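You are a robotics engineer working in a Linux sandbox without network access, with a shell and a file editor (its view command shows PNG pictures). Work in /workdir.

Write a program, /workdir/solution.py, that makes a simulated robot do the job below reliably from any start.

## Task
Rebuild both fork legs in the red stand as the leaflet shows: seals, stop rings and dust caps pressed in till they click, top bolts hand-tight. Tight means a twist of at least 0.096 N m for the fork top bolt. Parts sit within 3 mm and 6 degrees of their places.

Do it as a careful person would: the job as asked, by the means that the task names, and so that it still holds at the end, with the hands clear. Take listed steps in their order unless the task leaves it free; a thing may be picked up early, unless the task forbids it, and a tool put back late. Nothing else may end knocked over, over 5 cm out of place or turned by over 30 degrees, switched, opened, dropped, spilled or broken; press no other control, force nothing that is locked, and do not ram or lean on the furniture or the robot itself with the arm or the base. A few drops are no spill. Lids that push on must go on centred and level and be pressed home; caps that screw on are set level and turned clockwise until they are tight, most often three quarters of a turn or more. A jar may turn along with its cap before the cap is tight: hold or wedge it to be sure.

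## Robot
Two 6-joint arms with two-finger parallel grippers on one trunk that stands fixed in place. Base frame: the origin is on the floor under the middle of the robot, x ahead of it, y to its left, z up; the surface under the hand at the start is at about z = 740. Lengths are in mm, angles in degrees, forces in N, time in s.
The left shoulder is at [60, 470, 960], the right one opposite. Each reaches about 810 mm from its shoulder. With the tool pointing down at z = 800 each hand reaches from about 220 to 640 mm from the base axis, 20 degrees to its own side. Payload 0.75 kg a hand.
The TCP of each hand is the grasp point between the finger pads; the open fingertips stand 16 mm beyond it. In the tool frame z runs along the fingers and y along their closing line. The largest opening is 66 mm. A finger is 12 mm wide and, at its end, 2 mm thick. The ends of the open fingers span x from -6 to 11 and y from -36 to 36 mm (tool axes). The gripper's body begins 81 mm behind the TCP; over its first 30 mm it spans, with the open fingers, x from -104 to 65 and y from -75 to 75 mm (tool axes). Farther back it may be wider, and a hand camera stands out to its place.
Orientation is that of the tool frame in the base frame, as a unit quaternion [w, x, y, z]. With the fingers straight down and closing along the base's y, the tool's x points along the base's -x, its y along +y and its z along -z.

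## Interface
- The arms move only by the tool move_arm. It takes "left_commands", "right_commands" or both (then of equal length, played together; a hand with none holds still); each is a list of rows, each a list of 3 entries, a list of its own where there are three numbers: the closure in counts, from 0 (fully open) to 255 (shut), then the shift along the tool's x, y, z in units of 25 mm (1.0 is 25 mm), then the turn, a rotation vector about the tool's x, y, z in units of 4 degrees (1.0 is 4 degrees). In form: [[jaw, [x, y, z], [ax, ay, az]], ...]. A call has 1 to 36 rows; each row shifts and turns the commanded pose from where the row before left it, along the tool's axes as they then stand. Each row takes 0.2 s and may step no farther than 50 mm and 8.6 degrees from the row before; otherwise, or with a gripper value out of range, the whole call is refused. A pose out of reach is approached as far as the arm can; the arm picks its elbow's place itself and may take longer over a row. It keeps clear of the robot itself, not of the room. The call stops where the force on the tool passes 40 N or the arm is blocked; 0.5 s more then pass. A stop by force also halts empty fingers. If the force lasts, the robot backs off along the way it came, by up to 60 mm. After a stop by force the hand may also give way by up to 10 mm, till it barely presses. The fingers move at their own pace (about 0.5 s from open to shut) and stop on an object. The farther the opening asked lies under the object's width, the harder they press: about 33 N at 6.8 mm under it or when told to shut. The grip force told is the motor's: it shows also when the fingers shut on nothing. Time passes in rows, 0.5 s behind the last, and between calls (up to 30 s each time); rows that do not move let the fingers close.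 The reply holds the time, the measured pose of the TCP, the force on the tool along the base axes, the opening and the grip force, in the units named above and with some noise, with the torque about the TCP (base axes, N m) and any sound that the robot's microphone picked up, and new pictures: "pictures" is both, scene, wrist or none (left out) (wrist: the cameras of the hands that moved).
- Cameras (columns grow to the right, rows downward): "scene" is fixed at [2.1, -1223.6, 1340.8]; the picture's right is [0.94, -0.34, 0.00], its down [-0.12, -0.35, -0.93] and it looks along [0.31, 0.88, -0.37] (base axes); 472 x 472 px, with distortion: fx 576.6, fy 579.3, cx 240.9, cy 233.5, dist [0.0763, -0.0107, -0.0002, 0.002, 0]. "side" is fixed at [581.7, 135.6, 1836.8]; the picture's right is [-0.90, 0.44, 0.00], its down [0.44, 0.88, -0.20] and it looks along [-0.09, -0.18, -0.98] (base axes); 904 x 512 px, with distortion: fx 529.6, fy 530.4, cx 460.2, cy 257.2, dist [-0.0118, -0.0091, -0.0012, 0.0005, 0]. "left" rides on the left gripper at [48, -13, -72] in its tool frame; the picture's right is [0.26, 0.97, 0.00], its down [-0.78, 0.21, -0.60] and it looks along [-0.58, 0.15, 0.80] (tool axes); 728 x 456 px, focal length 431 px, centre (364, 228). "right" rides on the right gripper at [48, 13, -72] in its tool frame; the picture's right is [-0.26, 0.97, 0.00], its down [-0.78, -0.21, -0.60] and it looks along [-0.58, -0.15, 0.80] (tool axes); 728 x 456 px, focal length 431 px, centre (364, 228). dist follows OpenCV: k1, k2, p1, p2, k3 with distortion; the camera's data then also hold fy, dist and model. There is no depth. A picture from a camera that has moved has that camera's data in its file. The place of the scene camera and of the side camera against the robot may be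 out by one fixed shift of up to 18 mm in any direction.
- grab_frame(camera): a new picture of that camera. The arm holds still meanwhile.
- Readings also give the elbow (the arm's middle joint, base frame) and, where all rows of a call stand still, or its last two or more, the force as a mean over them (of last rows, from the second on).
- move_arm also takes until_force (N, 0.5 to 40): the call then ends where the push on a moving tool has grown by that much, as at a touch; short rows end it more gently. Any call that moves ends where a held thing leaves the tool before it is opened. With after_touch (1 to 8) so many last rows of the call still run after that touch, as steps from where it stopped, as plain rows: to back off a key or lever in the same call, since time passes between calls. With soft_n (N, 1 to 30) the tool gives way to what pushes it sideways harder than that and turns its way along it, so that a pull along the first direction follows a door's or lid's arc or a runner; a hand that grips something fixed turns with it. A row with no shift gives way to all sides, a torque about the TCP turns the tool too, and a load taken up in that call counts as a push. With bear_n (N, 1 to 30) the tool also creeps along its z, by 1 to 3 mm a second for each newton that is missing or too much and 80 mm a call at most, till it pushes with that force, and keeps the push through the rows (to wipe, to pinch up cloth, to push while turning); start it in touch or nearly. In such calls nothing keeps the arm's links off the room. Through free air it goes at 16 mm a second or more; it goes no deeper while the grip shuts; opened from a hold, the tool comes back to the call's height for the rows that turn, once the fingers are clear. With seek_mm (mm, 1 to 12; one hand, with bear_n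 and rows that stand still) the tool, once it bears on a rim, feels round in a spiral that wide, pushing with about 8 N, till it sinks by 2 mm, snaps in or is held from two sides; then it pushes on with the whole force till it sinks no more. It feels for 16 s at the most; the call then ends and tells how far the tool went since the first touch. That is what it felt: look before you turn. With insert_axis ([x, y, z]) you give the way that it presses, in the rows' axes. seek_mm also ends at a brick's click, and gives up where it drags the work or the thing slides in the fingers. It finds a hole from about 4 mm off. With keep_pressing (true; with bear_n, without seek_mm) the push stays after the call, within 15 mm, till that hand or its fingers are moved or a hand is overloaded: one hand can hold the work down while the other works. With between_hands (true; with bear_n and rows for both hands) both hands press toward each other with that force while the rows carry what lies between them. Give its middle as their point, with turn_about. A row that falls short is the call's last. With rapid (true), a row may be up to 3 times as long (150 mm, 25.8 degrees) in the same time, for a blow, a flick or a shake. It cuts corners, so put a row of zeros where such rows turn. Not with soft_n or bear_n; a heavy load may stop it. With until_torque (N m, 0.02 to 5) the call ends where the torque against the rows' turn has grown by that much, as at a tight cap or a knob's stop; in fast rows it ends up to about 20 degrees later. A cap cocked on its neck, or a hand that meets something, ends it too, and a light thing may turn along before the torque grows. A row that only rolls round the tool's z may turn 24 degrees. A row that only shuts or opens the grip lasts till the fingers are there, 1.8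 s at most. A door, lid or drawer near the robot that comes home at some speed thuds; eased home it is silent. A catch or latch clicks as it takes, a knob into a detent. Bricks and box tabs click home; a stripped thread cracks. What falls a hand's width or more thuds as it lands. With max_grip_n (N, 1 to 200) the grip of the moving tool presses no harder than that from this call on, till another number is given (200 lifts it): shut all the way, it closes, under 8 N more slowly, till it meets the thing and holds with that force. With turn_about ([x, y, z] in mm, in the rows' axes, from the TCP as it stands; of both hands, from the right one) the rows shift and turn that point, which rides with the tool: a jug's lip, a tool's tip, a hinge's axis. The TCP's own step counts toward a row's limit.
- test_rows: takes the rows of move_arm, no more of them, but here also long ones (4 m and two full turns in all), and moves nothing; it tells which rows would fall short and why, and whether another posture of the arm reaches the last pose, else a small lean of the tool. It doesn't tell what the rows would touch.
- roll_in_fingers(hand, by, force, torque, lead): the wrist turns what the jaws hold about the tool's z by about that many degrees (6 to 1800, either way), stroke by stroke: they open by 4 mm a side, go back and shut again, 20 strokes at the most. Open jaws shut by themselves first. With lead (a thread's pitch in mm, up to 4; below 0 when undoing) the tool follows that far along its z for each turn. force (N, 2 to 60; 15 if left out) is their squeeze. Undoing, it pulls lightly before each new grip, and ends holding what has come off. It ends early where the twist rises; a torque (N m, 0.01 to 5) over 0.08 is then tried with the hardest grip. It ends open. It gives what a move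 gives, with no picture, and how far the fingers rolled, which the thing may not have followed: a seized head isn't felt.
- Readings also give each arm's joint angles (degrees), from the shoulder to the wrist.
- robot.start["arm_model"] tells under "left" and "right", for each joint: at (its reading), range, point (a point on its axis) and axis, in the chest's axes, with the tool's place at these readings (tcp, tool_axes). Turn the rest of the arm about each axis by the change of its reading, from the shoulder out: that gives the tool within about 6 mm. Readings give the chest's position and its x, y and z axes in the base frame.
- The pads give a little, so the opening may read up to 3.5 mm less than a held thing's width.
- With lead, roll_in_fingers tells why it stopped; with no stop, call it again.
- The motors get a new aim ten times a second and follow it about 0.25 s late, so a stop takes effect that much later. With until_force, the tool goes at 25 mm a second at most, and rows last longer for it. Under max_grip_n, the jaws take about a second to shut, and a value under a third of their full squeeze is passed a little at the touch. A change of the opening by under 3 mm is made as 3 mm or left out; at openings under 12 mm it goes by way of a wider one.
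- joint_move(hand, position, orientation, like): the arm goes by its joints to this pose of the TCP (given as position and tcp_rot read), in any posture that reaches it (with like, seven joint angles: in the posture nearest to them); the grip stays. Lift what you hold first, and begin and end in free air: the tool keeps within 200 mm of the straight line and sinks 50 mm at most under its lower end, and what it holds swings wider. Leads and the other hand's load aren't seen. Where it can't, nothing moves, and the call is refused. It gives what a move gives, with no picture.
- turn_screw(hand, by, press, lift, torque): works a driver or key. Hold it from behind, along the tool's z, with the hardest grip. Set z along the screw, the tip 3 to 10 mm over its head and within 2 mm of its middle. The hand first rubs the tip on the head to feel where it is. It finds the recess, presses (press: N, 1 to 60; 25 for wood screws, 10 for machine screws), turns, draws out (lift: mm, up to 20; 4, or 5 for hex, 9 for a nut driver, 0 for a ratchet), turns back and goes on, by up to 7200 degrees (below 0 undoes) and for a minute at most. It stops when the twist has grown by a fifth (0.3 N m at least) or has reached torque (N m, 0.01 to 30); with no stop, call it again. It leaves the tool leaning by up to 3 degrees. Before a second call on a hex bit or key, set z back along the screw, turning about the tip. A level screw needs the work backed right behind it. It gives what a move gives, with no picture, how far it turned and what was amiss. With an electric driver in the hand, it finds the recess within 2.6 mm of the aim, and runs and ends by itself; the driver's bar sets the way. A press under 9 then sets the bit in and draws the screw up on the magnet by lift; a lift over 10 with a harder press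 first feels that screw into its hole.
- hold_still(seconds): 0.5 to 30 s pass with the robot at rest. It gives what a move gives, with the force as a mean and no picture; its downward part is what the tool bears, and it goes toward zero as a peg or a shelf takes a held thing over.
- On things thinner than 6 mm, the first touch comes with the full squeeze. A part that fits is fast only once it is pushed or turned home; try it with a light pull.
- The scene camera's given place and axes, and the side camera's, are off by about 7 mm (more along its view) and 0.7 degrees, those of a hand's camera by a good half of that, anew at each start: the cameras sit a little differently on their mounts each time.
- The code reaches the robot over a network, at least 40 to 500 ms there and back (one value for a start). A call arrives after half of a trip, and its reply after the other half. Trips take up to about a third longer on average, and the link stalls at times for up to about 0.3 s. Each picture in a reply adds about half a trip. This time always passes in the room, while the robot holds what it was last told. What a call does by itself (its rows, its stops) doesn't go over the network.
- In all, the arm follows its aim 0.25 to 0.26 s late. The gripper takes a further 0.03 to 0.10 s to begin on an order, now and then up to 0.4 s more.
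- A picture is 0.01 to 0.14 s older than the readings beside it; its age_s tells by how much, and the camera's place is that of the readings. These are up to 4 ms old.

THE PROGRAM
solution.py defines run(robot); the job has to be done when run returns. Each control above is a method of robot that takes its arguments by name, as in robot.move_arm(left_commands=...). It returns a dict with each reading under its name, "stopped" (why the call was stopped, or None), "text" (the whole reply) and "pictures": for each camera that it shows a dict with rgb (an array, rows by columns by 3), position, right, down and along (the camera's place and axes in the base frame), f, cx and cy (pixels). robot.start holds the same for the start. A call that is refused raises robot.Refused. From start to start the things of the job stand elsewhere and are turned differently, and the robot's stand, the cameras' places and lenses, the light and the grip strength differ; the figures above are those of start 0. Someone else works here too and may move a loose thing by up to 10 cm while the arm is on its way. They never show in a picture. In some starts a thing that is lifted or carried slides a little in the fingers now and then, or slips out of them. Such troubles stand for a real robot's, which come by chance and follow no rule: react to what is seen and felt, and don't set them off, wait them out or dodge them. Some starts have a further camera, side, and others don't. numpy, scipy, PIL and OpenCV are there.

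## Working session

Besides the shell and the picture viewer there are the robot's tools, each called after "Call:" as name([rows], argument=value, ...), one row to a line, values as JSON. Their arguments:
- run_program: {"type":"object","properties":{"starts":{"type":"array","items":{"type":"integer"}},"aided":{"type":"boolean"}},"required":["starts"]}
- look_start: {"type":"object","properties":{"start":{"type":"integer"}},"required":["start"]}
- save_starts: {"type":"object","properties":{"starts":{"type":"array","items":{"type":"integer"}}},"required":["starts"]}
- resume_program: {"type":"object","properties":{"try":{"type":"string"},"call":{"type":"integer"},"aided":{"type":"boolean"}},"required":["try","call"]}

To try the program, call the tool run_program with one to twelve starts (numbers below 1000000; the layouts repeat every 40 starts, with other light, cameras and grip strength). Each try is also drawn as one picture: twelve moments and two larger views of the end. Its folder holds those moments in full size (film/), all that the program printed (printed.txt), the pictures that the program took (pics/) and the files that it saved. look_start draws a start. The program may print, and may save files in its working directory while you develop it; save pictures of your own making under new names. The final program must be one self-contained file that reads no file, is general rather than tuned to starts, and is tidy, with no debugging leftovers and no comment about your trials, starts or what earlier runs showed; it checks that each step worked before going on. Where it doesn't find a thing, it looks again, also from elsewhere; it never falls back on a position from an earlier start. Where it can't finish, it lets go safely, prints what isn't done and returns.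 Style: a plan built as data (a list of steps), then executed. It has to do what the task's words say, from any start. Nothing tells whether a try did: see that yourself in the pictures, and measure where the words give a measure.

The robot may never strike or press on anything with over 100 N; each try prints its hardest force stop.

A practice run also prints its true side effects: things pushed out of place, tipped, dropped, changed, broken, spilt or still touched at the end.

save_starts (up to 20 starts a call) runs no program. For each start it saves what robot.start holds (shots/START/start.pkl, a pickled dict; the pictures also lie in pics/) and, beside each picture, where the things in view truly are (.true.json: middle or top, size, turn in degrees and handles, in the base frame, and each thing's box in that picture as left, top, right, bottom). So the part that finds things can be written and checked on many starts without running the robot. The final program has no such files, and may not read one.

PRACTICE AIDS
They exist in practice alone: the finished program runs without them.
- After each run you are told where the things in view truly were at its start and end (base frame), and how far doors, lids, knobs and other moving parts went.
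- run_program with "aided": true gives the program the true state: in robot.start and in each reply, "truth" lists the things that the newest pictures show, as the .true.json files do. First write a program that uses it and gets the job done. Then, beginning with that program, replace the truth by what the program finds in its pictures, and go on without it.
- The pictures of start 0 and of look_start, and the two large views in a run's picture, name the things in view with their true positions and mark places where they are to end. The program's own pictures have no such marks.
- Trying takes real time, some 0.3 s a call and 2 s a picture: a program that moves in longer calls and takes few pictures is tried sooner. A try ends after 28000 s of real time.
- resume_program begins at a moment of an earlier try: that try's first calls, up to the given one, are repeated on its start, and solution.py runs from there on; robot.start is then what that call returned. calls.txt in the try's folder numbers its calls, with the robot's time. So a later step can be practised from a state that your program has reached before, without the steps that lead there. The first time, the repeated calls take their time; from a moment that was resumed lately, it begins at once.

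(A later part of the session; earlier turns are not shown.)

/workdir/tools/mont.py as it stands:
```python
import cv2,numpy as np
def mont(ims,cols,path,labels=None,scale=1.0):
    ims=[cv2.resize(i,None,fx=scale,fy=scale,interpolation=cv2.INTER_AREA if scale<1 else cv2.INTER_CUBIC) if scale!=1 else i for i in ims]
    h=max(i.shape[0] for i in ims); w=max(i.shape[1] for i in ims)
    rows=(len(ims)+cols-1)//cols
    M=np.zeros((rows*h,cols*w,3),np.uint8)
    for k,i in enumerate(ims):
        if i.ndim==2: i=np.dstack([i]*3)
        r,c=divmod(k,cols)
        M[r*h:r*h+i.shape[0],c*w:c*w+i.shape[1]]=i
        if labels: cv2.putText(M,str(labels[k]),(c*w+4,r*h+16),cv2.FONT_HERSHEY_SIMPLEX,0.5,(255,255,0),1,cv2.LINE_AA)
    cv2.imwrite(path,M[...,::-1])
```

```bash
cd /workdir; cat src/75_fitting.py src/80_plan.py
```

```text
# ---------------------------------------------------------------------------------------------------- fitting parts

@dataclass(frozen=True)
class Seat:
    """Where a part goes: through which mouth, and how high its middle is then.

    It hovers over the mouth till it is centred to within so many mm. Its tip enters to a first depth, helped by pushes
    if need be, and is then led on to a last one. The fingers stay over the mouth by a margin.
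    """
    mouth: str
    height: float
    within: float
    entry: float
    depth: float = 0.0
    margin: float = 1.0
    pushes: tuple = ()
    hover: float = 3.0


SEATS = {
    "washer": Seat("leg", 940.3, 0.8, 0, margin=0.3),
    "seal": Seat("leg", 948, 0.6, 5, margin=0),
    "ring": Seat("leg", 954, 0.8, 0, margin=0.3),
    "driver": Seat("leg", 983, 0.8, 5, pushes=(6, 11), hover=4.5),
    "tube": Seat("leg", 936, 0.8, 20, 150, 7, (4, 8)),
    "cap": Seat("tube top", 965, 0.55, 6, 14),
    "damper": Seat("tube top", 856, 1.2, 12, 90, 1.5),
    "spring": Seat("tube top", 966, 0.8, 9, 60, 3, (2,)),
    "spacer": Seat("tube top", 1039, 0.6, 6, 12, 1.5, (2,)),
    "bolt": Seat("tube top", 1072, 0.6, 5.5, pushes=(2, 4)),
}
OUT_IN_THE_OPEN = ("driver", "tube", "cap", "bolt")
# Under which part's top the driver's face is led before it presses, as a depth under the leg's mouth.
DRIVING_DEPTH = {"seal": 9.0, "ring": 7.5}
FIRM_PUSH = (8, 13, 18, 22, 25, 28, 31, 33, 35, 36, 37)
CAP_TOP = 973.5


def mouth_of(hand, kind):
    return SHAPES[SEATS[kind].mouth], frame(LEG[hand])


def sticks_out(part, top):
    """Whether a part stands higher than in its seat and so far out of a mouth that it has to be taken up again."""
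    if part.kind == "seal":
        return part.place[2] > top - 1
    raised = part.place[2] > SEATS[part.kind].height + 4 or part.kind == "driver"
    return raised and part.place[2] + part.shape.top > top - 1 or part.kind == "bolt" and angle_between(part.pose[:3, 2], Z) > 9


class Fitter(Porter):
    """Puts the parts into the legs. Each leg is built by the arm on its side while the other one looks on."""

    def __init__(self, robot):
        super().__init__(robot)
        self.cap_height, self.clicks_before = {}, {}

    def tip(self, arm):
        return carry(arm.held.pose, Z * arm.held.shape.bottom)

    def over(self, arm, height, aside=np.zeros(3)):
        """The tool's pose with the held part upright and its tip so high over the mouth, or as low as the fingers allow."""
        seat, part = SEATS[arm.held.kind], arm.pose @ arm.held.pose
        mouth = SHAPES[seat.mouth]
        upright = frame(LEG[arm.hand] + aside + Z * (mouth.top + height - arm.held.shape.bottom),
                        turn_onto(part[:3, 2], Z) @ part[:3, :3])
        tool = upright @ inverse(arm.held.pose)
        fingers = carry(tool, finger_balls(arm.gap)[:, :3])
        above = fingers[norm((fingers - LEG[arm.hand])[:, :2]) < mouth.radius + 3, 2]
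        return shifted(tool, Z * max(0.0, mouth.top + seat.margin - above.min(initial=np.inf)))

    def watch(self, arm, target):
        """Brings the other arm's camera to where it sees a target beside this arm. Gives the arms that can look."""
        watcher, (centres, radii) = arm.other, arm.balls(arm.q, loaded=False)

        def blocked(_, cameras):
            line = target + np.linspace(0.3, 1, 8)[:, None, None] * (cameras[:, :3, 3] - target)
            room = self.room.distance(line, [(arm.hand, "leg"), (arm.hand, "tube")]).min(0)
            hand = (cdist(line.reshape(-1, 3), centres[0]) - radii).min(1).reshape(line.shape[:2]).min(0)
            return 0.4 * np.maximum(25 - room, 0) + 0.4 * np.maximum(25 - hand, 0)

        for distance in (145, 185, 240):
            q = self.vantage(watcher, target, distance, 22, blocked, 18)
            if q is not None:
                watcher.jaw = 0
                watcher.travel(q)
                return [arm, watcher]
        return [arm]

    def gauge(self, arms):
        """Measures the held part against the mouth. Tells whether it was seen well."""
        arm, views = arms[0], self.look(*arms)
        mouth = mouth_of(arm.hand, arm.held.kind)
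        seen = [anchor(view, *mouth, [(arm.held.shape, arm.pose @ arm.held.pose)]) for view in views]
        if not (self.find_in_hand(arm, views, [mouth]) and any(seen)):
            return False
        tool = views[0].tool
        pose = fit_together(views, mouth, arm.held.shape, tool @ arm.held.pose, IN_HAND_SPREAD / 2, tool @ PINCH, squeeze_of(arm))
        arm.held.pose = inverse(views[0].tool) @ pose
        return True

    def bring_over(self, arm):
        """Carries the held part over its mouth. Gives the arms that can look at it there."""
        kind, shape = arm.held.kind, arm.held.shape
        seat = SEATS[kind]
        top = SHAPES[seat.mouth].top
        poses = turned_about(frame(LEG[arm.hand] + Z * (top + 5 - shape.bottom)), np.arange(0, 360, 4)) @ inverse(arm.held.pose)
        sinking = min(5 + max(seat.entry, seat.depth), carry(poses[0], LOWEST_CORNER[180])[2] - top - seat.margin - 5)
        stages = [poses, shifted(poses, Z * 22), shifted(poses, -Z * max(sinking, 0))]
        cost = pose_costs(arm, stages, release_gap(kind), fingers=-1)
        if kind == "bolt":
            cost = cost + np.minimum(np.roll(cost, 9), 12)
        if np.isinf(cost.min()):
            self.put_aside(arm)
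            raise Trouble("the %s sits in the hand so that it cannot be put in" % kind)
        joints = [arm.joints_for(poses[cost.argmin()]) for poses in stages]
        self.park(arm.other)
        arm.travel(joints[1])
        arm.claims = joints + [arm.joints_for(drawn_back(stages[2][cost.argmin()], 45))]
        arms = self.watch(arm, LEG[arm.hand] + Z * (top + 5))
        arm.claims = []
        return arms

    def centre(self, arms, aside):
        """Measures and corrects till a dip of the shoulder alone would bring the held part into the middle of the mouth."""
        arm = arms[0]
        seat, lean = SEATS[arm.held.kind], np.clip(80 / arm.held.shape.length, 0.7, 2.0)

        def hovering():
            return arm.pose_at(arm.dipped(arm.joints_for(self.over(arm, 0, aside)), self.tip(arm), -seat.hover))

        for attempt in range(6):
            arm.settle(hovering(), self.tip(arm), 0.65 * seat.within, 1.0, lean, 6)
            if self.gauge(arms):
                goal = hovering()
                miss = self.beyond(arm, goal)
                if (norm(miss[:2]) < seat.within * (1 + attempt / 4) and abs(miss[2]) < 1.8
                        and norm(turn_vector(goal[:3, :3] @ arm.pose[:3, :3].T)) < 2 * lean):
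                    return True
        return False

    def beyond(self, arm, goal):
        """From where the held part's tip would be at a pose of the tool to where it is."""
        return carry(arm.pose, self.tip(arm)) - carry(goal, self.tip(arm))

    def enter(self, arms):
        """Dips the centred part into the mouth. Tells whether it has gone in."""
        arm, seat = arms[0], SEATS[arms[0].held.kind]
        goal = self.over(arm, -seat.entry)
        arm.dip(self.tip(arm), min(self.beyond(arm, goal)[2] + 0.5, seat.hover + 7))
        if seat.entry > 7:
            arm.glide(goal, 2.5, touching=True)
        elif self.beyond(arm, goal)[2] > 0.8:
            arm.dip(self.tip(arm), min(2 * self.beyond(arm, goal)[2], 4))
        for force in seat.pushes:
            if self.beyond(arm, goal)[2] > 2:
                arm.push(self.tip(arm), [force])
        if not seat.entry:
            return norm(self.beyond(arm, goal)[:2]) < 1.5
        self.gauge(arms)
        tip = carry(arm.pose, self.tip(arm)) - LEG[arm.hand] - Z * SHAPES[seat.mouth].top
        return norm(tip[:2]) < 3 and -tip[2] > 0.55 * seat.entry and angle_between((arm.pose @ arm.held.pose)[:3, 2], Z) < 7

    def lower(self, arm):
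        """Leads the part that has entered farther down, as long as it follows."""
        depth = SEATS[arm.held.kind].depth
        for stage in np.linspace(0, depth, 1 + int(np.ceil(depth / 50)))[1:]:
            goal = self.over(arm, -stage)
            if arm.glide(goal, 2.0 if depth < 20 else 5.0, touching=True) or self.beyond(arm, goal)[2] > 10:
                return

    def lead_in(self, arm):
        """Brings the held part to its mouth and leads it in as far as the fingers can follow."""
        kind, arms = arm.held.kind, self.bring_over(arm)
        seat = SEATS[kind]
        for attempt in range(5):
            if not self.gauge(arms):
                break
            if attempt == 0:
                arm.glide(self.over(arm, seat.hover + 5), 6)
                self.gauge(arms)
            if self.centre(arms, (attempt > 1) * 0.7 * about(2, 120 * attempt) @ X) and self.enter(arms):
                self.lower(arm)
                return
            self.lift_out(arm, seat.hover + 5)
        self.lift_out(arm, 25)
        self.put_aside(arm)
        raise Trouble("the %s does not go into its mouth" % kind)

    def lift_out(self, arm, height):
        """Raises the held part till its tip is so high over the mouth."""
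        top = SHAPES[SEATS[arm.held.kind].mouth].top
        arm.glide(shifted(arm.pose, Z * max(top + height - carry(arm.pose, self.tip(arm))[2], 2)), 5, touching=True)

    def put_in(self, hand, kind):
        arm = self.arms[hand]
        self.clicks_before.setdefault((hand, kind), arm.clicks)
        if (hand, kind) in self.fitted:
            return
        self.fetch(arm, kind, LEG[hand] + Z * (SHAPES[SEATS[kind].mouth].top + 5 - SHAPES[kind].bottom))
        self.lead_in(arm)
        if kind == "bolt":
            self.start_thread(arm)
        arm.lost = self.let_go(arm)
        self.trace(arm)
        if (hand, kind) not in self.fitted:
            raise Trouble("the %s has not gone into its place" % kind)

    # -- checking

    def trace(self, arm):
        """Finds out what has become of a part that has left the hand. If it left at its mouth and lies nowhere, it is inside."""
        part = arm.lost
        self.room.parts = [other for other in self.room.parts if other is not part]
        at_mouth = norm((part.place - LEG[arm.hand])[:2]) < 30 and part.place[2] > RIM - 30
        if not (at_mouth and self.inspect(arm, part)):
            missing = self.missing(part.kind)
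            self.search(part.kind, part.place)
            if at_mouth and part.kind not in OUT_IN_THE_OPEN and self.missing(part.kind) == missing:
                self.fitted.add((arm.hand, part.kind))
        arm.lost = None

    def doubt(self, hand, kind, why):
        """Takes a part for lost at its seat, so that it is looked for again."""
        self.fitted.discard((hand, kind))
        self.arms[hand].lost = Part(kind, frame(LEG[hand] + Z * max(SEATS[kind].height, SHAPES[SEATS[kind].mouth].top)))
        raise Trouble(why)

    def inspect(self, arm, part):
        """Looks for a part at its mouth. Tells whether it has been found, be it in its place or caught on the way."""
        hand, kind, leg = arm.hand, part.kind, LEG[arm.hand]
        mouth = mouth_of(hand, "cap" if kind == "tube" else kind)
        if kind == "tube":
            self.room.columns[hand, "tube"] = (leg, 13, TUBE_TOP)
        views = self.views_of(arm, leg + Z * mouth[0].top, 35 if kind in OUT_IN_THE_OPEN else 65)
        seen = [anchor(view, *mouth) for view in views]
        if kind == "tube" and any(seen):
            self.fitted.add((hand, kind))
            return True
        caught, sureness = self.find_on_mouth(views, part, mouth)
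        if kind == "cap" and (sureness < SURE or caught.place[2] < TUBE_TOP - 6):
            return self.find_cap(arm, views)
        if kind == "tube":
            del self.room.columns[hand, "tube"]
        if sureness > SURE and sticks_out(caught, mouth[0].top):
            self.room.parts.append(caught)
            return True
        if kind in ("damper", "spring"):
            placed = carry(part.pose, Z * part.shape.bottom)[2] < TUBE_TOP - 8
        else:
            pose = frame(leg + Z * SEATS[kind].height)
            found, sureness = refit(views[:1], kind, pose, [mouth], 1.0, 2.0)
            placed = kind not in ("driver", "tube") and sureness > 0.3 and norm(found.place - pose[:3, 3]) < 5
        if placed:
            self.fitted.add((hand, kind))
            if kind == "bolt":
                self.room.columns[hand, "tube"] = (leg, 13, TUBE_TOP + 19)
        return placed

    def views_of(self, arm, target, dip):
        """Fresh views of a target: from the arm's own best vantage, and from the other arm if that looks on."""
        arm.jaw = 0
        for distance in (135, 175, 230):
            q = self.vantage(arm, target, distance, dip, room=18)
            if q is not None:
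                arm.travel(q)
                break
        return self.look(*[arm, arm.other][:1 + (np.abs(arm.other.q - PARKED).max() > 8)])

    @staticmethod
    def find_on_mouth(views, part, mouth):
        """The best fit of a part on a mouth, near where it left the hand, and its sureness."""
        guesses = [frame(part.place - Z * sunk, about(2, way) @ about(1, tilt) @ about(2, -way) @ part.pose[:3, :3])
                   for sunk in (0, 4, 8) for tilt, way in [(0, 0)] + [(15, way) for way in range(0, 360, 60)]
                   if tilt == 0 or part.shape.length < 70]
        alike = np.array([likeness(views, part.kind, guess, [mouth]) for guess in guesses])
        fits = [refit(views, part.kind, guesses[k], [mouth], 2.5, 8.0, (20, 8, 4, 2)) for k in np.argsort(-alike)[:2]]
        return max(fits, key=lambda fit: fit[1])

    def find_cap(self, arm, views):
        """Looks how far the dust cap has slid down the tube. Tells whether it is on the tube at all."""
        leg = LEG[arm.hand]
        view = self.views_of(arm, leg + Z * (CAP_TOP + 12), 25)[0]
        bodies = [LEGS[HANDS.index(arm.hand)], (SHAPES["tube"], frame(leg + Z * SEATS["tube"].height))]
        anchor(view, *bodies[0], [(SHAPES["cap"], frame(leg + Z * SEATS["cap"].height)), bodies[1]])
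        guesses = [frame(leg + Z * height) for height in np.arange(SEATS["cap"].height, TUBE_TOP, 4)]
        alike = [likeness(views + [view], "cap", guess, bodies) for guess in guesses]
        cap, sureness = refit(views + [view], "cap", guesses[np.argmax(alike)], bodies, 1.0, 3.0)
        if sureness > SEEN:
            self.fitted.add((arm.hand, "cap"))
            self.cap_height[arm.hand] = cap.place[2]
            self.room.columns[arm.hand, "cap"] = (leg, 20, cap.place[2] + cap.shape.top)
        return sureness > SEEN

    # -- pressing

    def clicked(self, hand, kind):
        return self.arms[hand].clicks > self.clicks_before[hand, kind]

    def drive_home(self, hand, kind):
        """Presses the part in the leg's mouth home with the driver."""
        arm = self.arms[hand]
        if not self.clicked(hand, kind):
            self.fetch(arm, "driver", LEG[hand] + Z * (RIM + 35))
            self.lead_in(arm)
            arm.glide(self.over(arm, -DRIVING_DEPTH[kind]), 1.5, touching=True)
            if not self.clicked(hand, kind):
                arm.push(self.tip(arm), FIRM_PUSH)
            self.lift_out(arm, 28)
        elif not arm.held and self.driver_home is not None:
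            self.fetch(arm, "driver", self.driver_home[:3, 3])
        if arm.held:
            self.put_aside(arm)
        if not self.clicked(hand, kind):
            self.doubt(hand, kind, "the %s does not click" % kind)

    def press_cap(self, hand, kind):
        """Presses the dust cap home with the fingertips on both sides of the tube."""
        if self.clicked(hand, kind):
            return
        arm, ways = self.arms[hand], list(itertools.product(range(42, 70, 4), (0, 180)))
        grasps = np.array([grasp(tilt, roll, 0, 0) for tilt, roll in ways])
        lows = turned_about(frame(LEG[hand] + Z * (CAP_TOP + 8)), np.arange(0, 360, 6))[None] @ grasps[:, None]
        highs = shifted(lows, Z * max(0.0, self.cap_height[hand] - SEATS[kind].height))
        before = shifted(highs, -55 * unit(highs[..., :3, 2] * [1, 1, 0]) + Z * 8)
        cost = pose_costs(arm, [lows, highs, before], 46, [(hand, "cap")],
                          given=np.array([[((tilt - 55) / 10) ** 2 + 3 * (roll == 0)] for tilt, roll in ways]))
        if np.isinf(cost.min()):
            raise Trouble("the %s hand cannot reach the dust cap" % hand)
        best = np.unravel_index(cost.argmin(), cost.shape)
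        corner = LOWEST_CORNER[ways[best[0]][1]]
        self.park(arm.other)
        arm.jaw = jaw_for(46)
        arm.travel(arm.joints_for(before[best]))
        for _ in range(2):
            anchor(self.look(arm)[0], SHAPES["capped leg"], frame(LEG[hand]))
            arm.glide(highs[best])
        arm.set_gap(29.5, 2)
        if self.cap_height[hand] > SEATS[kind].height + 3:
            arm.glide(lows[best], 4, touching=True)
        arm.settle(shifted(lows[best], -Z * 4), corner, 0.7, 1.2, 1.5, 5)
        arm.dip(corner, 6)
        if not self.clicked(hand, kind):
            arm.push(corner, FIRM_PUSH[:7])
        arm.glide(shifted(arm.pose, Z * 10), 4, touching=True)
        arm.set_gap(46, 2)
        arm.glide(shifted(before[best], lows[best][:3, 3] - highs[best][:3, 3]), 10)
        if not self.clicked(hand, kind):
            self.doubt(hand, kind, "the dust cap does not click")
        self.room.columns[hand, "cap"] = (LEG[hand], 20, CAP_TOP)
# ---------------------------------------------------------------------------------------------------- the plan

@dataclass(frozen=True)
class Step:
    leg: str
    kind: str
    actions: tuple
    words: str


LEAFLET = (
    ("washer", (Mechanic.put_in,), "washer into the mouth"),
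    ("seal", (Mechanic.put_in, Mechanic.drive_home), "oil seal pressed till it clicks"),
    ("ring", (Mechanic.put_in, Mechanic.drive_home), "stop ring pressed till it clicks"),
    ("tube", (Mechanic.put_in,), "tube in, gold end down"),
    ("cap", (Mechanic.put_in, Mechanic.press_cap), "dust cap over the tube and pressed home"),
    ("damper", (Mechanic.put_in,), "damper into the tube, head up"),
    ("spring", (Mechanic.put_in,), "spring into the tube"),
    ("spacer", (Mechanic.put_in,), "spacer onto the spring"),
    ("bolt", (Mechanic.put_in, Mechanic.screw_tight), "top bolt hand-tight"),
)
TRIES = 8


def make_plan(mechanic):
    """Both legs in the leaflet's order, first the one that lies farther from the arm that helps with it."""
    legs = sorted(HANDS, key=lambda hand: -norm((LEG[hand] - mechanic.arms[hand].other.base)[:2]))
    return [Step(leg, kind, actions, "%s leg, %s" % (leg, words)) for leg in legs for kind, actions, words in LEAFLET]


def recover(mechanic):
    """Brings both hands into free air after a trouble, and finds what has been lost."""
    for arm in mechanic.arms.values():
        arm.claims = []
        if arm.held and norm((carry(arm.pose, mechanic.tip(arm)) - LEG[arm.hand])[:2]) < 15:
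            mechanic.lift_out(arm, 25)
        elif arm.held and arm.clearance(arm.q)[0] < TRAVEL_ROOM:
            arm.glide(shifted(arm.pose, Z * 30), 6, touching=True)
        elif arm.clearance(arm.q)[0] < TRAVEL_ROOM:
            arm.set_gap(min(FULL_GAP, max(arm.gap + 10, 34)), 2)
            arm.clear_off()
    for arm in mechanic.arms.values():
        if arm.lost:
            mechanic.trace(arm)


def attempt(mechanic, words, actions, *arguments):
    """Carries some actions out, and tries again after a trouble. Tells whether they are done."""
    for count in range(TRIES):
        try:
            if count:
                recover(mechanic)
            for action in actions:
                action(mechanic, *arguments)
            return True
        except Trouble as trouble:
            print("%s: %s" % (words, trouble))
    return False


def empty_hands(mechanic):
    recover(mechanic)
    for arm in mechanic.arms.values():
        if arm.held:
            mechanic.put_aside(arm)


def park_arms(mechanic):
    for arm in mechanic.arms.values():
        mechanic.park(arm)


def run(robot):
    mechanic = Mechanic(robot)
    ready = attempt(mechanic, "finding the parts", (Mechanic.take_stock,))
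    undone = []
    for step in make_plan(mechanic):
        if not ready or any(other.leg == step.leg for other in undone):
            undone.append(step)
        elif not attempt(mechanic, step.words, step.actions, step.leg, step.kind):
            undone.append(step)
            attempt(mechanic, "letting go", (empty_hands,))
    attempt(mechanic, "taking the hands away", (park_arms,))
    for step in undone:
        print("not done:", step.words)
```

```bash
cd /workdir; cat exp/devlog.py tools/build.py tools/dryrun.py tools/fakebot.py tools/st.sh tools/lg.sh tools/rec.py tools/state.py tools/ed.py
```

```text
# ---- dev wrapper: logging, checkpoints, resume
import pickle,time,os,functools,traceback,copy,io
np.set_printoptions(precision=2,suppress=True,linewidth=200)
LOG=open('log.txt','w'); STATE=dict(n=0,t=0,views=0,depth=0,truth=None); RECORD=open('record.pkl','wb'); T0=time.time()
def log(*a): print('%4d %6.0f'%(STATE['n'],STATE['t']),'  '*STATE['depth'],*a,file=LOG,flush=True)
class Spy:
    def __init__(s,robot): s.robot=robot; s.start=robot.start; s.Refused=robot.Refused
    def move_arm(s,**kw):
        r=s.robot.move_arm(**kw); STATE['n']+=1; STATE['t']=r['time_s']
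        if r.get('truth'): STATE['truth']=r['truth']['things'] if isinstance(r['truth'],dict) else r['truth']
        extra=[l for l in r['text'].split('\n') if not l.startswith(('left_','right_','time_s','chest','left joints','right joints','truth','stops so far'))]
        STATE['last']={k:v for k,v in r.items() if 'torque' in k}
        if extra: log('!!',' | '.join(extra)[:200])
        return r
def brief(x):
    if isinstance(x,Arm): return x.hand
    if isinstance(x,View): return 'v%d'%x.id
    if isinstance(x,Part): return '%s@%s'%(x.kind,brief(x.pose))
    if isinstance(x,Shape): return next((k for k,v in SHAPES.items() if v is x),'shape')
    if isinstance(x,Pick): return 'cost %.1f gap %.0f'%(x.cost,x.gap)+('' if x.grasp is None else ' tilt %.0f roll %d'%(angle_between(x.grasp[:3,2],-Z),180*(x.grasp[2,0]>0)))
    if isinstance(x,np.ndarray):
        if x.shape==(4,4): return '%s^%s'%(x[:3,3].round(1).tolist(),(x[:3,2]*57.3).round(1).tolist())
        return str(x.round(1).tolist()) if x.size<7 else '..'
    if isinstance(x,(float,np.floating)): return '%.2f'%x
    if isinstance(x,(list,tuple)): return '('+' '.join(brief(y) for y in x)+')' if len(x)<5 else '..'
    return str(x)[:24]
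def truth_of(kind,place):
    T=[(np.array(t['centre'])-STATE.get('kit',0),t) for t in STATE['truth'] or [] if kind in t['name'].split()]
    if not T: return ''
    c,t=min(T,key=lambda t:norm(t[0]-place)); return 'TRUE %s tilt %s yaw %s'%(c.tolist(),t['tilt'],t['yaw']) if norm(c-place)<40 else 'TRUE far'
def arm_state(a):
    s='| q %s gap %.1f/%.1f F %s'%(a.q.round().astype(int).tolist(),a.gap,a.grip_force,np.round(a.force).astype(int).tolist())
    if a.held: p=a.pose@a.held.pose; s+=' held %s'%brief(p)
    return s
def wrap(owner,name,args=slice(1,None),enter=False,after=None):
    f=owner[name] if isinstance(owner,dict) else getattr(owner,name)
    @functools.wraps(f)
    def g(*a,**k):
        if STATE.get('quiet'): return f(*a,**k)
        head=name+' '+' '.join(brief(x) for x in a[args]); n=STATE['n']
        if enter: log('>',head)
        STATE['depth']+=enter
        try: r=f(*a,**k)
        finally: STATE['depth']-=enter
        if not enter or r is not None or after: log('<' if enter else '',name if enter else head,'->',brief(r),after(a,r,n) if after else '')
        return r
    owner.__setitem__(name,g) if isinstance(owner,dict) else setattr(owner,name,g)
_init=View.__init__
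def init(s,arm,p):
    _init(s,arm,p); s.id=STATE['views']; STATE['views']+=1
    pickle.dump(dict(id=s.id,n=STATE['n'],hand=arm.hand,q=s.q,gap=s.gap,other_q=s.other_q,other_gap=s.other_gap,camera=s.camera,mount=getattr(arm,'mount'),other_tool=arm.other.pose,
        held=arm.held and (arm.held.kind,arm.held.pose.copy()),truth=STATE['truth'],kit=STATE.get('kit'),png=cv2.imencode('.webp',s.rgb,[cv2.IMWRITE_WEBP_QUALITY,97])[1]),RECORD); RECORD.flush()
View.__init__=init
G=globals()
wrap(Arm,'travel',slice(0,1),after=lambda a,r,n:arm_state(a[0])+' miss %s'%(a[0].q-a[1]).round(1).tolist())
wrap(Arm,'glide',slice(0,1),after=lambda a,r,n:'miss %s '%brief(a[0].pose[:3,3]-a[1][:3,3])+arm_state(a[0]))
wrap(Arm,'settle',slice(0,1),after=lambda a,r,n:'%d calls, miss %s'%(STATE['n']-n,brief(carry(a[0].pose,a[2])-carry(a[1],a[2]))))
wrap(Arm,'set_gap',slice(0,2),after=lambda a,r,n:'gap %.1f force %.1f'%(a[0].gap,a[0].grip_force))
wrap(Arm,'dip',slice(2,3),after=lambda a,r,n:'point %s '%brief(carry(a[0].pose,a[1]))+arm_state(a[0]))
_push=Arm.push
def push(s,point,forces):
    play=s.play; seen=[]
    def spy(*a,**k):
        r=play(*a,**k); seen.append('%s z%.1f'%(np.round(s.force).astype(int).tolist(),carry(s.pose,point)[2])); return r
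    s.play=spy
    try: _push(s,point,forces)
    finally: del s.play; log('push',*seen)
Arm.push=push
_fit=fit_body
def fit_body(views,shape,pose,*a,**k):
    r=_fit(views,shape,pose,*a,**k)
    if not STATE.get('quiet'): log('   fit',brief(views),brief(shape),'moved',brief(r[0][:3,3]-pose[:3,3]),'turn %.1f'%norm(turn_vector(r[0][:3,:3]@pose[:3,:3].T)),'share %.2f'%r[1],r[2])
    return r
wrap(G,'refit',slice(0,2),after=lambda a,r,n:truth_of(a[1],r[0].place))
wrap(G,'plan_pick',slice(0,2))
_spot=spot
def spot(views,kind,*a):
    STATE['quiet']=True
    try: r=_spot(views,kind,*a)
    finally: STATE['quiet']=False
    log('spot',kind,len(views),[brief(x) for x in r if x[1]>.4]); return r
def held_truth(a,r,n):
    arm=a[1][0] if isinstance(a[1],list) else a[1]
    if not arm.held: return ''
    p=arm.pose@arm.held.pose; return 'held %s tip %s %s bases %s'%(brief(p),brief(carry(p,Z*arm.held.shape.bottom)),truth_of(arm.held.kind,p[:3,3]),' '.join(brief(x.base-SHOULDER[x.hand]-a[0].calibrations[x.hand].x[6:9]) for x in (arm,arm.other)))
wrap(Mechanic,'gauge',slice(1,2),True,held_truth); wrap(Mechanic,'find_in_hand',slice(1,2),False,held_truth)
for name in 'search take set_down relay bring_over centre enter lead_in inspect trace find_cap start_thread hold_tube'.split(): wrap(Mechanic,name,slice(1,3),True)
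for name in 'plan_strokes'.split(): wrap(Mechanic,name,slice(1,3))
wrap(Mechanic,'measure_bolt',slice(1,2),after=lambda a,r,n:'yaw %.0f '%np.degrees(np.arctan2(r[1,0],r[0,0]))+truth_of('bolt',r[:3,3]))
wrap(Mechanic,'swing',slice(1,2),after=lambda a,r,n:'heading %.0f gap %.1f tq %s helper gap %.1f'%(heading_of(a[1].pose),a[1].gap,STATE['last'][a[1].hand+'_torque'],a[1].other.gap))
wrap(G,'recover',slice(0,0),True)
_print=print
def print(*a,**k):
    _print(*a,**k)
    if 'file' not in k: log('PRINT',*a)
class Saver(pickle.Pickler):
    def persistent_id(s,o):
        if isinstance(o,Spy): return 'robot'
        if isinstance(o,type) and o.__name__ in G and G[o.__name__] is o and o.__module__==Arm.__module__: return 'class '+o.__name__
        if isinstance(o,View): return 'none'
def checkpoint(m,index):
    Saver(open('state%d.pkl'%index,'wb')).dump((m,STATE)); log('CHECKPOINT',index,'call',STATE['n'],'real %.0f cpu %.0f'%(time.time()-T0,time.process_time()))
_attempt=attempt; _make_plan=make_plan; _Mechanic=Mechanic
class Finished(BaseException): pass
def attempt(m,words,actions,*step):
    if not step: return True if RESUME and 'finding' in words else _attempt(m,words,actions)
    index=STATE['plan'].index(step)
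    if index<FIRST or step[1] in SKIP: return True
    checkpoint(m,index)
    if index>LAST: raise Finished
    log('STEP',index,*step); r=_attempt(m,words,actions,*step); log('DONE' if r else 'FAILED',index,*step); return r
def make_plan(m):
    plan=_make_plan(m); STATE['plan']=[(s.leg,s.kind) for s in plan]
    for h,c in m.calibrations.items(): log('calibration',h,c.x)
    log('parts',*[brief(p) for p in m.room.parts if p.kind not in HOLDERS],{k:m.missing(k) for k in STOCK if m.missing(k)}); return plan
_run=run
def run(robot):
    spy=Spy(robot)
    if robot.start.get('truth'):
        T=robot.start['truth']; T=T['things'] if isinstance(T,dict) else T
        for t in T:
            if t['name']=='chrome fork tube' and t['centre'][2]<775 and not RESUME: STATE['kit']=np.array(t['centre'])-[564,225 if t['centre'][1]>0 else -225,768]
    if RESUME:
        class Loader(pickle.Unpickler):
            def persistent_load(s,i): return spy if i=='robot' else None if i=='none' else G[i[6:]]
        m,st=Loader(open('/workdir/runs/%s/state%d.pkl'%(RESUME,FIRST),'rb')).load(); STATE.update(st)
        for c in m.calibrations.values(): c.views=[]
        G['Mechanic']=lambda r:m
    try: _run(spy)
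    except Finished: pass
    except BaseException: log(traceback.format_exc()); raise
    log('END real %.0f cpu %.0f'%(time.time()-T0,time.process_time()))
import glob,sys,os
def source(upto='99'): return '\n\n'.join(open(f).read() for f in sorted(glob.glob('/workdir/src/*.py')) if f.split('/')[-1][:2]<=upto)
if __name__=='__main__':
    a=sys.argv[1:]
    if a and a[0]=='dev':   # dev [last] [run first]
        text=source()+'\nLAST=%s; RESUME=%r; FIRST=%s; SKIP=%r\n'%(a[1] if len(a)>1 else 99,a[2] if len(a)>2 else None,a[3] if len(a)>3 else 0,os.environ.get('SKIP','').split())+open('/workdir/exp/devlog.py').read()
    elif a: text=source('79')+'\n\n'+'\n\n'.join(open(f).read() for f in a)
    else: text=source()
    compile(text,'solution','exec'); open('/workdir/solution.py','w').write(text)
"""logic and reach test without vision or physics"""
exec(open('/workdir/tools/fakebot.py').read())
import collections,traceback
KIND={'spring spacer':'spacer','fork oil seal':'seal','fork dust cap':'cap','fork top bolt':'bolt'}
def parts_of(k):
    d=kit(k); P=[Part(kind,holder_pose(kind,h)) for h in HANDS for kind in HOLDERS]+[Part('driver',frame(DRIVER_HOME))]
    for t in truth(k):
        if t['name'] in KIND:
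            c=np.array(t['centre'])-d; R=np.eye(3)
            if t['tilt']>50: R=about(2,t['yaw']+90)@about(1,t['tilt'])
            elif t['tilt']>1: R=about(1,-t['tilt']) if c[0]<400 else about(1,t['tilt'])
            P.append(Part(KIND[t['name']],frame(c,R)))
    rng=np.random.default_rng(k)
    for kind in ('cap','bolt','seal','spacer'):
        while sum(p.kind==kind for p in P)<2:
            c=np.array([rng.uniform(320,480),rng.uniform(-460,-110),0]); c[2]=floor_at(c[:2])-SHAPES[kind].bottom
            r=Room(); r.parts=P
            if r.distance(c[None]+Z*25+circle(30))[0:].min()>16 and not any(taken(c+e,P) for e in circle(32)) and abs(abs(c[1])-385)>32: P.append(Part(kind,frame(c)))
    return P
class Dry(FakeBot):
    def move_arm(s,**kw):
        r=super().move_arm(**kw)
        for h in HANDS:
            if s.jaw[h]==255: r[h+'_finger_gap']=s.width[h]
        if s.snap: r['text']='heard: snap'; s.snap=False
        return r
def dry(k,verbose=False):
    d=kit(k); bot=Dry(k); bot.width={h:25.3 for h in HANDS}; bot.snap=False; m=Mechanic(bot); t0=time.time(); g=globals(); notes=[]
    for h in HANDS: m.calibrations[h].adopt(np.r_[np.zeros(6),-d-[4,0,0],np.zeros(6)])
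    m.room.put_robot(-d); m.room.parts=parts_of(k)
    g['anchor']=lambda *a,**k:True; g['fit_together']=lambda v,kn,s,p,*a:p; g['refit']=lambda v,kind,p,*a,**k:(Part(kind,p),.55)
    View.__init__=lambda s,arm,p:s.__dict__.update(arm=arm,camera=arm.pose@arm.mount)
    m.find_in_hand=lambda *a:True; m.search=lambda *a:None
    grip=m.grip
    def grip2(arm,part): bot.width[arm.hand]=HANDLING[part.kind].width-1; grip(arm,part)
    m.grip=grip2
    def push(s,point,forces): bot.snap=len(forces)>1
    Arm.push=push
    def inspect(arm,part):
        leg=LEG[arm.hand]; kind=part.kind
        if kind=='tube': m.room.columns[arm.hand,'tube']=(leg,13,TUBE_TOP)
        m.views_of(arm,leg+Z*mouth_of(arm.hand,'cap' if kind=='tube' else kind)[0].top,35 if kind in OUT_IN_THE_OPEN else 65)
        if kind=='cap': m.cap_height[arm.hand]=965; m.room.columns[arm.hand,'cap']=(leg,20,CAP_TOP)
        if kind=='bolt': m.room.columns[arm.hand,'tube']=(leg,13,TUBE_TOP+19)
        m.fitted.add((arm.hand,kind)); return True
    m.inspect=inspect; relay=m.relay
    def relay2(arm,part,*a): notes.append('relay '+part.kind); return relay(arm,part,*a)
    m.relay=relay2; plan=m.plan_strokes; state={}
    def plan2(arm):
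        r=plan(arm); bot.width={arm.hand:18.3,arm.other.hand:25.3}; state['z']=1069.; notes.append('strokes %s tilt %.0f roll %s %d..%d'%(arm.hand[0],angle_between(r[1][:3,2],-Z),r[1][2,0]>0,r[2],r[3])); return r
    m.plan_strokes=plan2
    def mb(arm,b): state['z']=max(state['z']-.4,1067.5); return frame(LEG[arm.hand]+Z*state['z'],b[:3,:3])
    m.measure_bolt=mb; watch=m.watch
    def watch2(arm,t):
        r=watch(arm,t)
        if len(r)<2: notes.append('unwatched '+arm.hand[0]+'-'+arm.held.kind)
        return r
    m.watch=watch2; move=bot.move_arm; worst=[99,None]
    for step in make_plan(m):
        t=bot.t; c=time.time()
        try:
            for a in step.actions: a(m,step.leg,step.kind)
        except Trouble as e:
            notes.append('%s-%s: %s'%(step.leg[0],step.kind,e))
            if verbose: traceback.print_exc()
            for a in m.arms.values(): a.held=None; a.claims=[]
            try: recover(m)
            except Trouble as e: notes.append('RECOVER %s'%e)
        if verbose: print(step.leg,step.kind,'%.0f s, cpu %.1f'%(bot.t-t,time.time()-c))
    print(k,d[:2].astype(int),'sim %.0f calls %d pics %d cpu %.0f'%(bot.t,bot.calls,bot.pics,time.time()-t0),'; '.join(notes),flush=True)
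if sys.argv[0].endswith('dryrun.py'):
    for k in sys.argv[1:]:
        if k!='-v': dry(int(k),'-v' in sys.argv)
exec(open('/workdir/tools/dev.py').read())
from layouts import *
class FakeBot:
    """kinematics only"""
    Refused=RuntimeError
    def __init__(s,k):
        s.start=pickle.load(open(f'/workdir/shots/{k}/start.pkl','rb')); s.pose={h:read_pose(s.start,h) for h in HANDS}; s.jaw={h:0 for h in HANDS}; s.t=0; s.calls=0; s.pics=0
    def move_arm(s,pictures=None,**kw):
        r=dict(stopped=None,text='',pictures={}); s.calls+=1; n=0
        for h in HANDS:
            for jaw,d,w in kw.get(h+'_commands',[]):
                p=s.pose[h]; s.pose[h]=frame(p[:3,3]+p[:3,:3]@np.array(d)*25,p[:3,:3]@turn(np.array(w)*4.)); s.jaw[h]=jaw
            n=max(n,len(kw.get(h+'_commands',[])))
            q=backward(s.pose[h])-USUAL_SAG; p=forward(q)[0]; x,y,z,w=Rotation.from_matrix(p[:3,:3]).as_quat(); j=q*READING_SIGN[h]
            r.update({h+'_position':p[:3,3]+SHOULDER[h],h+'_tcp_rot':[w,x,y,z],h+'_finger_gap':66*(1-s.jaw[h]/255),h+'_joint angles':[j[0],j[1],0,*j[2:]],h+'_contact_force':[0,0,0],h+'_grasp_force':3})
            if pictures and h+'_commands' in kw: r['pictures'][h]=s.start['pictures'][h]; s.pics+=1
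        s.t+=.2*n+.8; r['time_s']=s.t; return r
if sys.argv[0].endswith('fakebot.py'):
  for k in map(int,sys.argv[1:]):
    d=kit(k); bot=FakeBot(k); crew=Crew(bot); t0=time.time()
    def add(self,view,slack):
        self.views.append(view); self.adopt(np.r_[np.zeros(6),-d,np.zeros(6)]); print('  ',view.arm.hand,view.q.round(),view.camera[:3,3].round(),'%.1f'%(time.time()-t0)); return True
    Calibration.add=add; Calibration.refine=lambda s:1
    for h in HANDS: crew.survey(crew.arms[h])
    print(k,d,bot.t,bot.calls,bot.pics,time.time()-t0)
#!/bin/bash
# st.sh run stepindex pattern : lines of one step that match
f=/workdir/runs/$1/log.txt
awk -v k=$2 '$3=="STEP"{on=($4==k)} on' $f | grep -E "$3" | grep -v -E '!! stops so far: [0-9]+, the hardest at [0-9]+ N$' | sed -e 's/, /,/g' -e 's/  */ /g' -e 's/stops so far[^|]*//' -e 's/; the commanded pose.*//' -e 's/\.0\b//g' -e 's/ bases.*//' -e 's/ yaw [-0-9.]*$//' -e 's/| q \[[^]]*\]//' -e 's/ -> None//' -e 's/,57\.[0-9]\]/]/g' | awk '{$2="";print}' | cut -c1-${W:-170}
#!/bin/bash
# lg.sh run from to [fit]  : log lines between call numbers
f=/workdir/runs/$1/log.txt
awk -v a=$2 -v b=$3 '$1>=a && $1<=b' $f | grep -v -E '!! stops so far: [0-9]+, the hardest at [0-9]+ N$' | { if [ -z "$4" ]; then grep -v '  fit '; else cat; fi; } | sed -e 's/, /,/g' -e 's/  */ /g' -e 's/stops so far[^|]*//' -e 's/; the commanded pose.*//' -e 's/\.0\b//g' | cut -c1-${W:-200}
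from dev import *
def record(run,ids=None):
    V={}
    with open(f'/workdir/runs/{run}/record.pkl','rb') as f:
        while True:
            try: s=pickle.load(f)
            except Exception: break
            if ids is None or s['id'] in ids:
                v=fake(cv2.imdecode(s['png'],1),s['camera'],s['mount'],s['gap'],s['other_tool'],s['other_gap']); v.s=s; v.id=s['id']; V[s['id']]=v
    return V
def crop(v,centre,size=40,px=300,gamma=.75):
    uv=v.project(np.array([centre],float))[0]; d=norm(v.camera[:3,3]-centre); r=size*430/d
    M=np.array([[px/2/r,0,px/2-uv[0]*px/2/r],[0,px/2/r,px/2-uv[1]*px/2/r]])
    im=cv2.warpAffine((255*(v.rgb/255.)**gamma).astype(np.uint8),M,(px,px),flags=cv2.INTER_CUBIC)
    cv2.putText(im,'v%d n%d'%(v.id,v.s['n']),(3,14),0,.45,(255,255,0),1); return im
if __name__=='__main__':
    run=sys.argv[1]; c=[float(x) for x in sys.argv[2].split(',')]; ids=[int(x) for x in sys.argv[3:]]
    V=record(run,ids); mont([crop(V[i],np.array(c[:3]),*c[3:4]) if c[0] else cv2.resize(V[i].rgb,None,fx=.6,fy=.6,interpolation=cv2.INTER_AREA) for i in ids],4 if c[0] else 3,'/workdir/view/a.png')
from dev import *
import types
def load(run,index):
    class L(pickle.Unpickler):
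        def persistent_load(s,i): return None if i in('robot','none') else globals()[i[6:]]
        def find_class(s,mod,name): return globals()[name] if name in globals() and not mod.startswith('numpy') else super().find_class(mod,name)
    return L(open(f'/workdir/runs/{run}/state{index}.pkl','rb')).load()[0]
def last_view(run,n,hand):
    best=None
    with open(f'/workdir/runs/{run}/record.pkl','rb') as f:
        while True:
            try: s=pickle.load(f)
            except Exception: break
            if s['n']>n: break
            if s['hand']==hand: best=s
    return best
def sub(path,old,new):
    path=path if path.startswith('/') else '/workdir/'+path
    s=open(path).read(); assert s.count(old)==1,(path,s.count(old),old[:60]); open(path,'w').write(s.replace(old,new))
def between(path,first,last,new):
    path=path if path.startswith('/') else '/workdir/'+path
    s=open(path).read(); a=s.index(first); b=len(s) if last is None else s.index(last,a+1); open(path,'w').write(s[:a]+new+s[b:])
```

```bash
cd /workdir; ls runs | tail -12; for r in runs/042*; do echo $r $(grep -E 'CHECKPOINT|END' $r/log.txt | tail -1); done; grep CHECKPOINT runs/042_start3/log.txt; free -m; nproc; df -h /workdir | tail -1
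```

```text
040_start3
041_start0
041_start22
042_start0
042_start1
042_start12
042_start15
042_start19
042_start25
042_start5
042_start7
043_start1
runs/042_start0 1730 5488 END real 7302 cpu 445
runs/042_start1 1325 3669 END real 4596 cpu 342
runs/042_start12 349 953 CHECKPOINT 3 call 349 real 1101 cpu 121
runs/042_start15 1760 5989 END real 6722 cpu 707
runs/042_start19 1366 3510 END real 3819 cpu 337
runs/042_start25 1296 3579 END real 4790 cpu 308
runs/042_start5 785 2284 END real 2410 cpu 209
runs/042_start7 1667 4528 END real 6270 cpu 351
               total        used        free      shared  buff/cache   available
Mem:            3984         261        3815          13          62        3723
Swap:              0           0           0
2
/dev/vda        252G  5.1G   77G   7% /grep: runs/042_start3/log.txt: No such file or directory
```

```bash
cd /workdir; cat tools/dev.py; cat tools/screw.py; head -c 1200 exp/body.py
```

```text
import sys,pickle,time
import os; os.path.exists("/workdir/view/a.png") and os.remove("/workdir/view/a.png")
sys.path.insert(0,'/workdir/tools')
import build
exec(build.source(),globals())
from mont import mont
from scipy.optimize import least_squares
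np.set_printoptions(precision=2,suppress=True,linewidth=170)
class FakeArm:
    def __init__(s,mount): s.mount=mount; s.other=s
    def pose_at(s,q): return q
def fake(rgb,cam,mount,gap,other=None,ogap=66):
    v=View.__new__(View); v.arm=FakeArm(mount); v.gap=gap; v.other_q=frame([0,0,3000]) if other is None else other; v.other_gap=ogap; v.rgb=rgb; v.focal=430.6
    v.middle=np.array([363.5,227.5]); v.image=cv2.GaussianBlur(np.sqrt(rgb.astype(np.float32)),(0,0),0.7); v.camera=cam; v.mask=None; v.paints=None; return v
def shots(run):
    S=pickle.load(open(f'/workdir/runs/{run}/shots.pkl','rb')); V=[]
    for s in S:
        v=fake(s['rgb'],s['cam'],s['mount'],s['gap'],s.get('tool2'),s.get('gap2',66)); v.s=s; V.append(v)
    return V
def draw(v,bodies,scale=3,pad=25,extra=None,gamma=.75,size=None,others=()):
    P=[]
    for shape,pose in bodies:
        p,t=shape.edges(carry(inverse(pose),v.camera[:3,3])); p=carry(pose,p); P.append(p[v.shows(p,others)])
    if extra is not None: P.append(extra)
    uv=v.project(np.vstack(P))
    if not len(uv): return np.zeros((10,10,3),np.uint8)
    lo=np.maximum(uv.min(0)-pad,0).astype(int); hi=np.minimum(uv.max(0)+pad,[728,456]).astype(int)
    if size: scale=size/max(hi-lo)
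    im=cv2.resize((255*(v.rgb[lo[1]:hi[1],lo[0]:hi[0]]/255.)**gamma).astype(np.uint8),None,fx=scale,fy=scale,interpolation=cv2.INTER_CUBIC)
    for u in (uv-lo+.5)*scale-.5: cv2.circle(im,tuple(np.rint(u*8).astype(int).tolist()),8,(255,0,255),-1,cv2.LINE_AA,3)
    return im
def radial(v,pose,z,r0,r1,others=()):
    rs=np.arange(r0,r1,.05); P=np.array([carry(pose,circle(r,z,180)) for r in rs]); ok=v.shows(P[-1],others)&v.shows(P[0],others)
    C=sample(v.image,v.project(P.reshape(-1,3)).reshape(len(rs),180,2))[:,ok]; g=np.median(norm(C[6:]-C[:-6]),1)
    return [(round(float(rs[i+3]),2),round(float(g[i]),2)) for i in range(2,len(g)-2) if g[i]==g[max(0,i-6):i+7].max() and g[i]>.15]

def told_camera(picture):
    axes = np.c_[picture["right"], picture["down"], picture["along"]]
    return frame(picture["position"], Rotation.from_matrix(axes).as_matrix())
def overlay(v,P,scale=1,gamma=.8):
    im=cv2.resize((255*(v.rgb/255.)**gamma).astype(np.uint8),None,fx=scale,fy=scale,interpolation=cv2.INTER_CUBIC)
    for u in (v.project(P)+.5)*scale-.5: cv2.circle(im,tuple(np.rint(u*8).astype(int).tolist()),8,(255,0,255),-1,cv2.LINE_AA,3)
    return im
import sys,re
for run in sys.argv[1:]:
    out=[]
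    for l in open(f'/workdir/runs/{run}/log.txt'):
        if ' measure_bolt ' in l: out.append(re.search(r'-> \[[^,]*, [^,]*, ([\d.]*)',l).group(1)[2:])
        elif ' swing ' in l: g=re.search(r'-> (.).* heading (-?\d+) gap ([\d.]+) tq \[[^,]*,[^,]*, ([^]]*)\]',l).groups(); out.append('%s%s g%.0f t%s|'%('T' if g[0]=='T' else '',g[1],float(g[2]),g[3].replace('0.','.')))
        elif re.search(r'(DONE|FAILED).*bolt',l): s=' '.join(out); print(run,len(out)//2,'strokes:',s[:100],'...',s[-170:]); out=[]
import pickle
def run(robot):
    crew=Crew(robot); arm=crew.arms['left']
    for a in crew.arms.values(): crew.park(a)
    rng=np.random.default_rng(int(robot.start['left_position'][0]*10)); out=[]
    while len(out)<330:
        q=rng.uniform([-120,-40,40,-120,15,-160],[60,66,165,120,118,160]); pose,el,wr=forward(q); S=SHOULDER['left']; t=pose[:3,3]+S; w=wr+S
        if min(t[0],w[0])>260 or t[0]<60 or t[2]<750 or t[2]>1350 or t[1]<-200 or t[1]>650 or pose[2,2]>0.2: continue
        if wr[:2]@[np.cos(np.radians(q[0])),np.sin(np.radians(q[0]))]<100: continue
        path=np.linspace(arm.q,q,37)[1:]; rows=[]; p=arm.command
        for g in forward(path)[0]:
            rows.append([0,((g[:3,3]-p[:3,3])@p[:3,:3]/25).tolist(),(turn_vector(p[:3,:3].T@g[:3,:3])/4).tolist()]); p=g
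        try: r=robot.test_rows(left_commands=rows); text=r['text'] if isinstance(r,dict) else str(r)
        except robot.Refused as e: text='REFUSED %s'%e
        out.append((path,text))
    pickle.dump(out,open('body.pkl','wb'))
```

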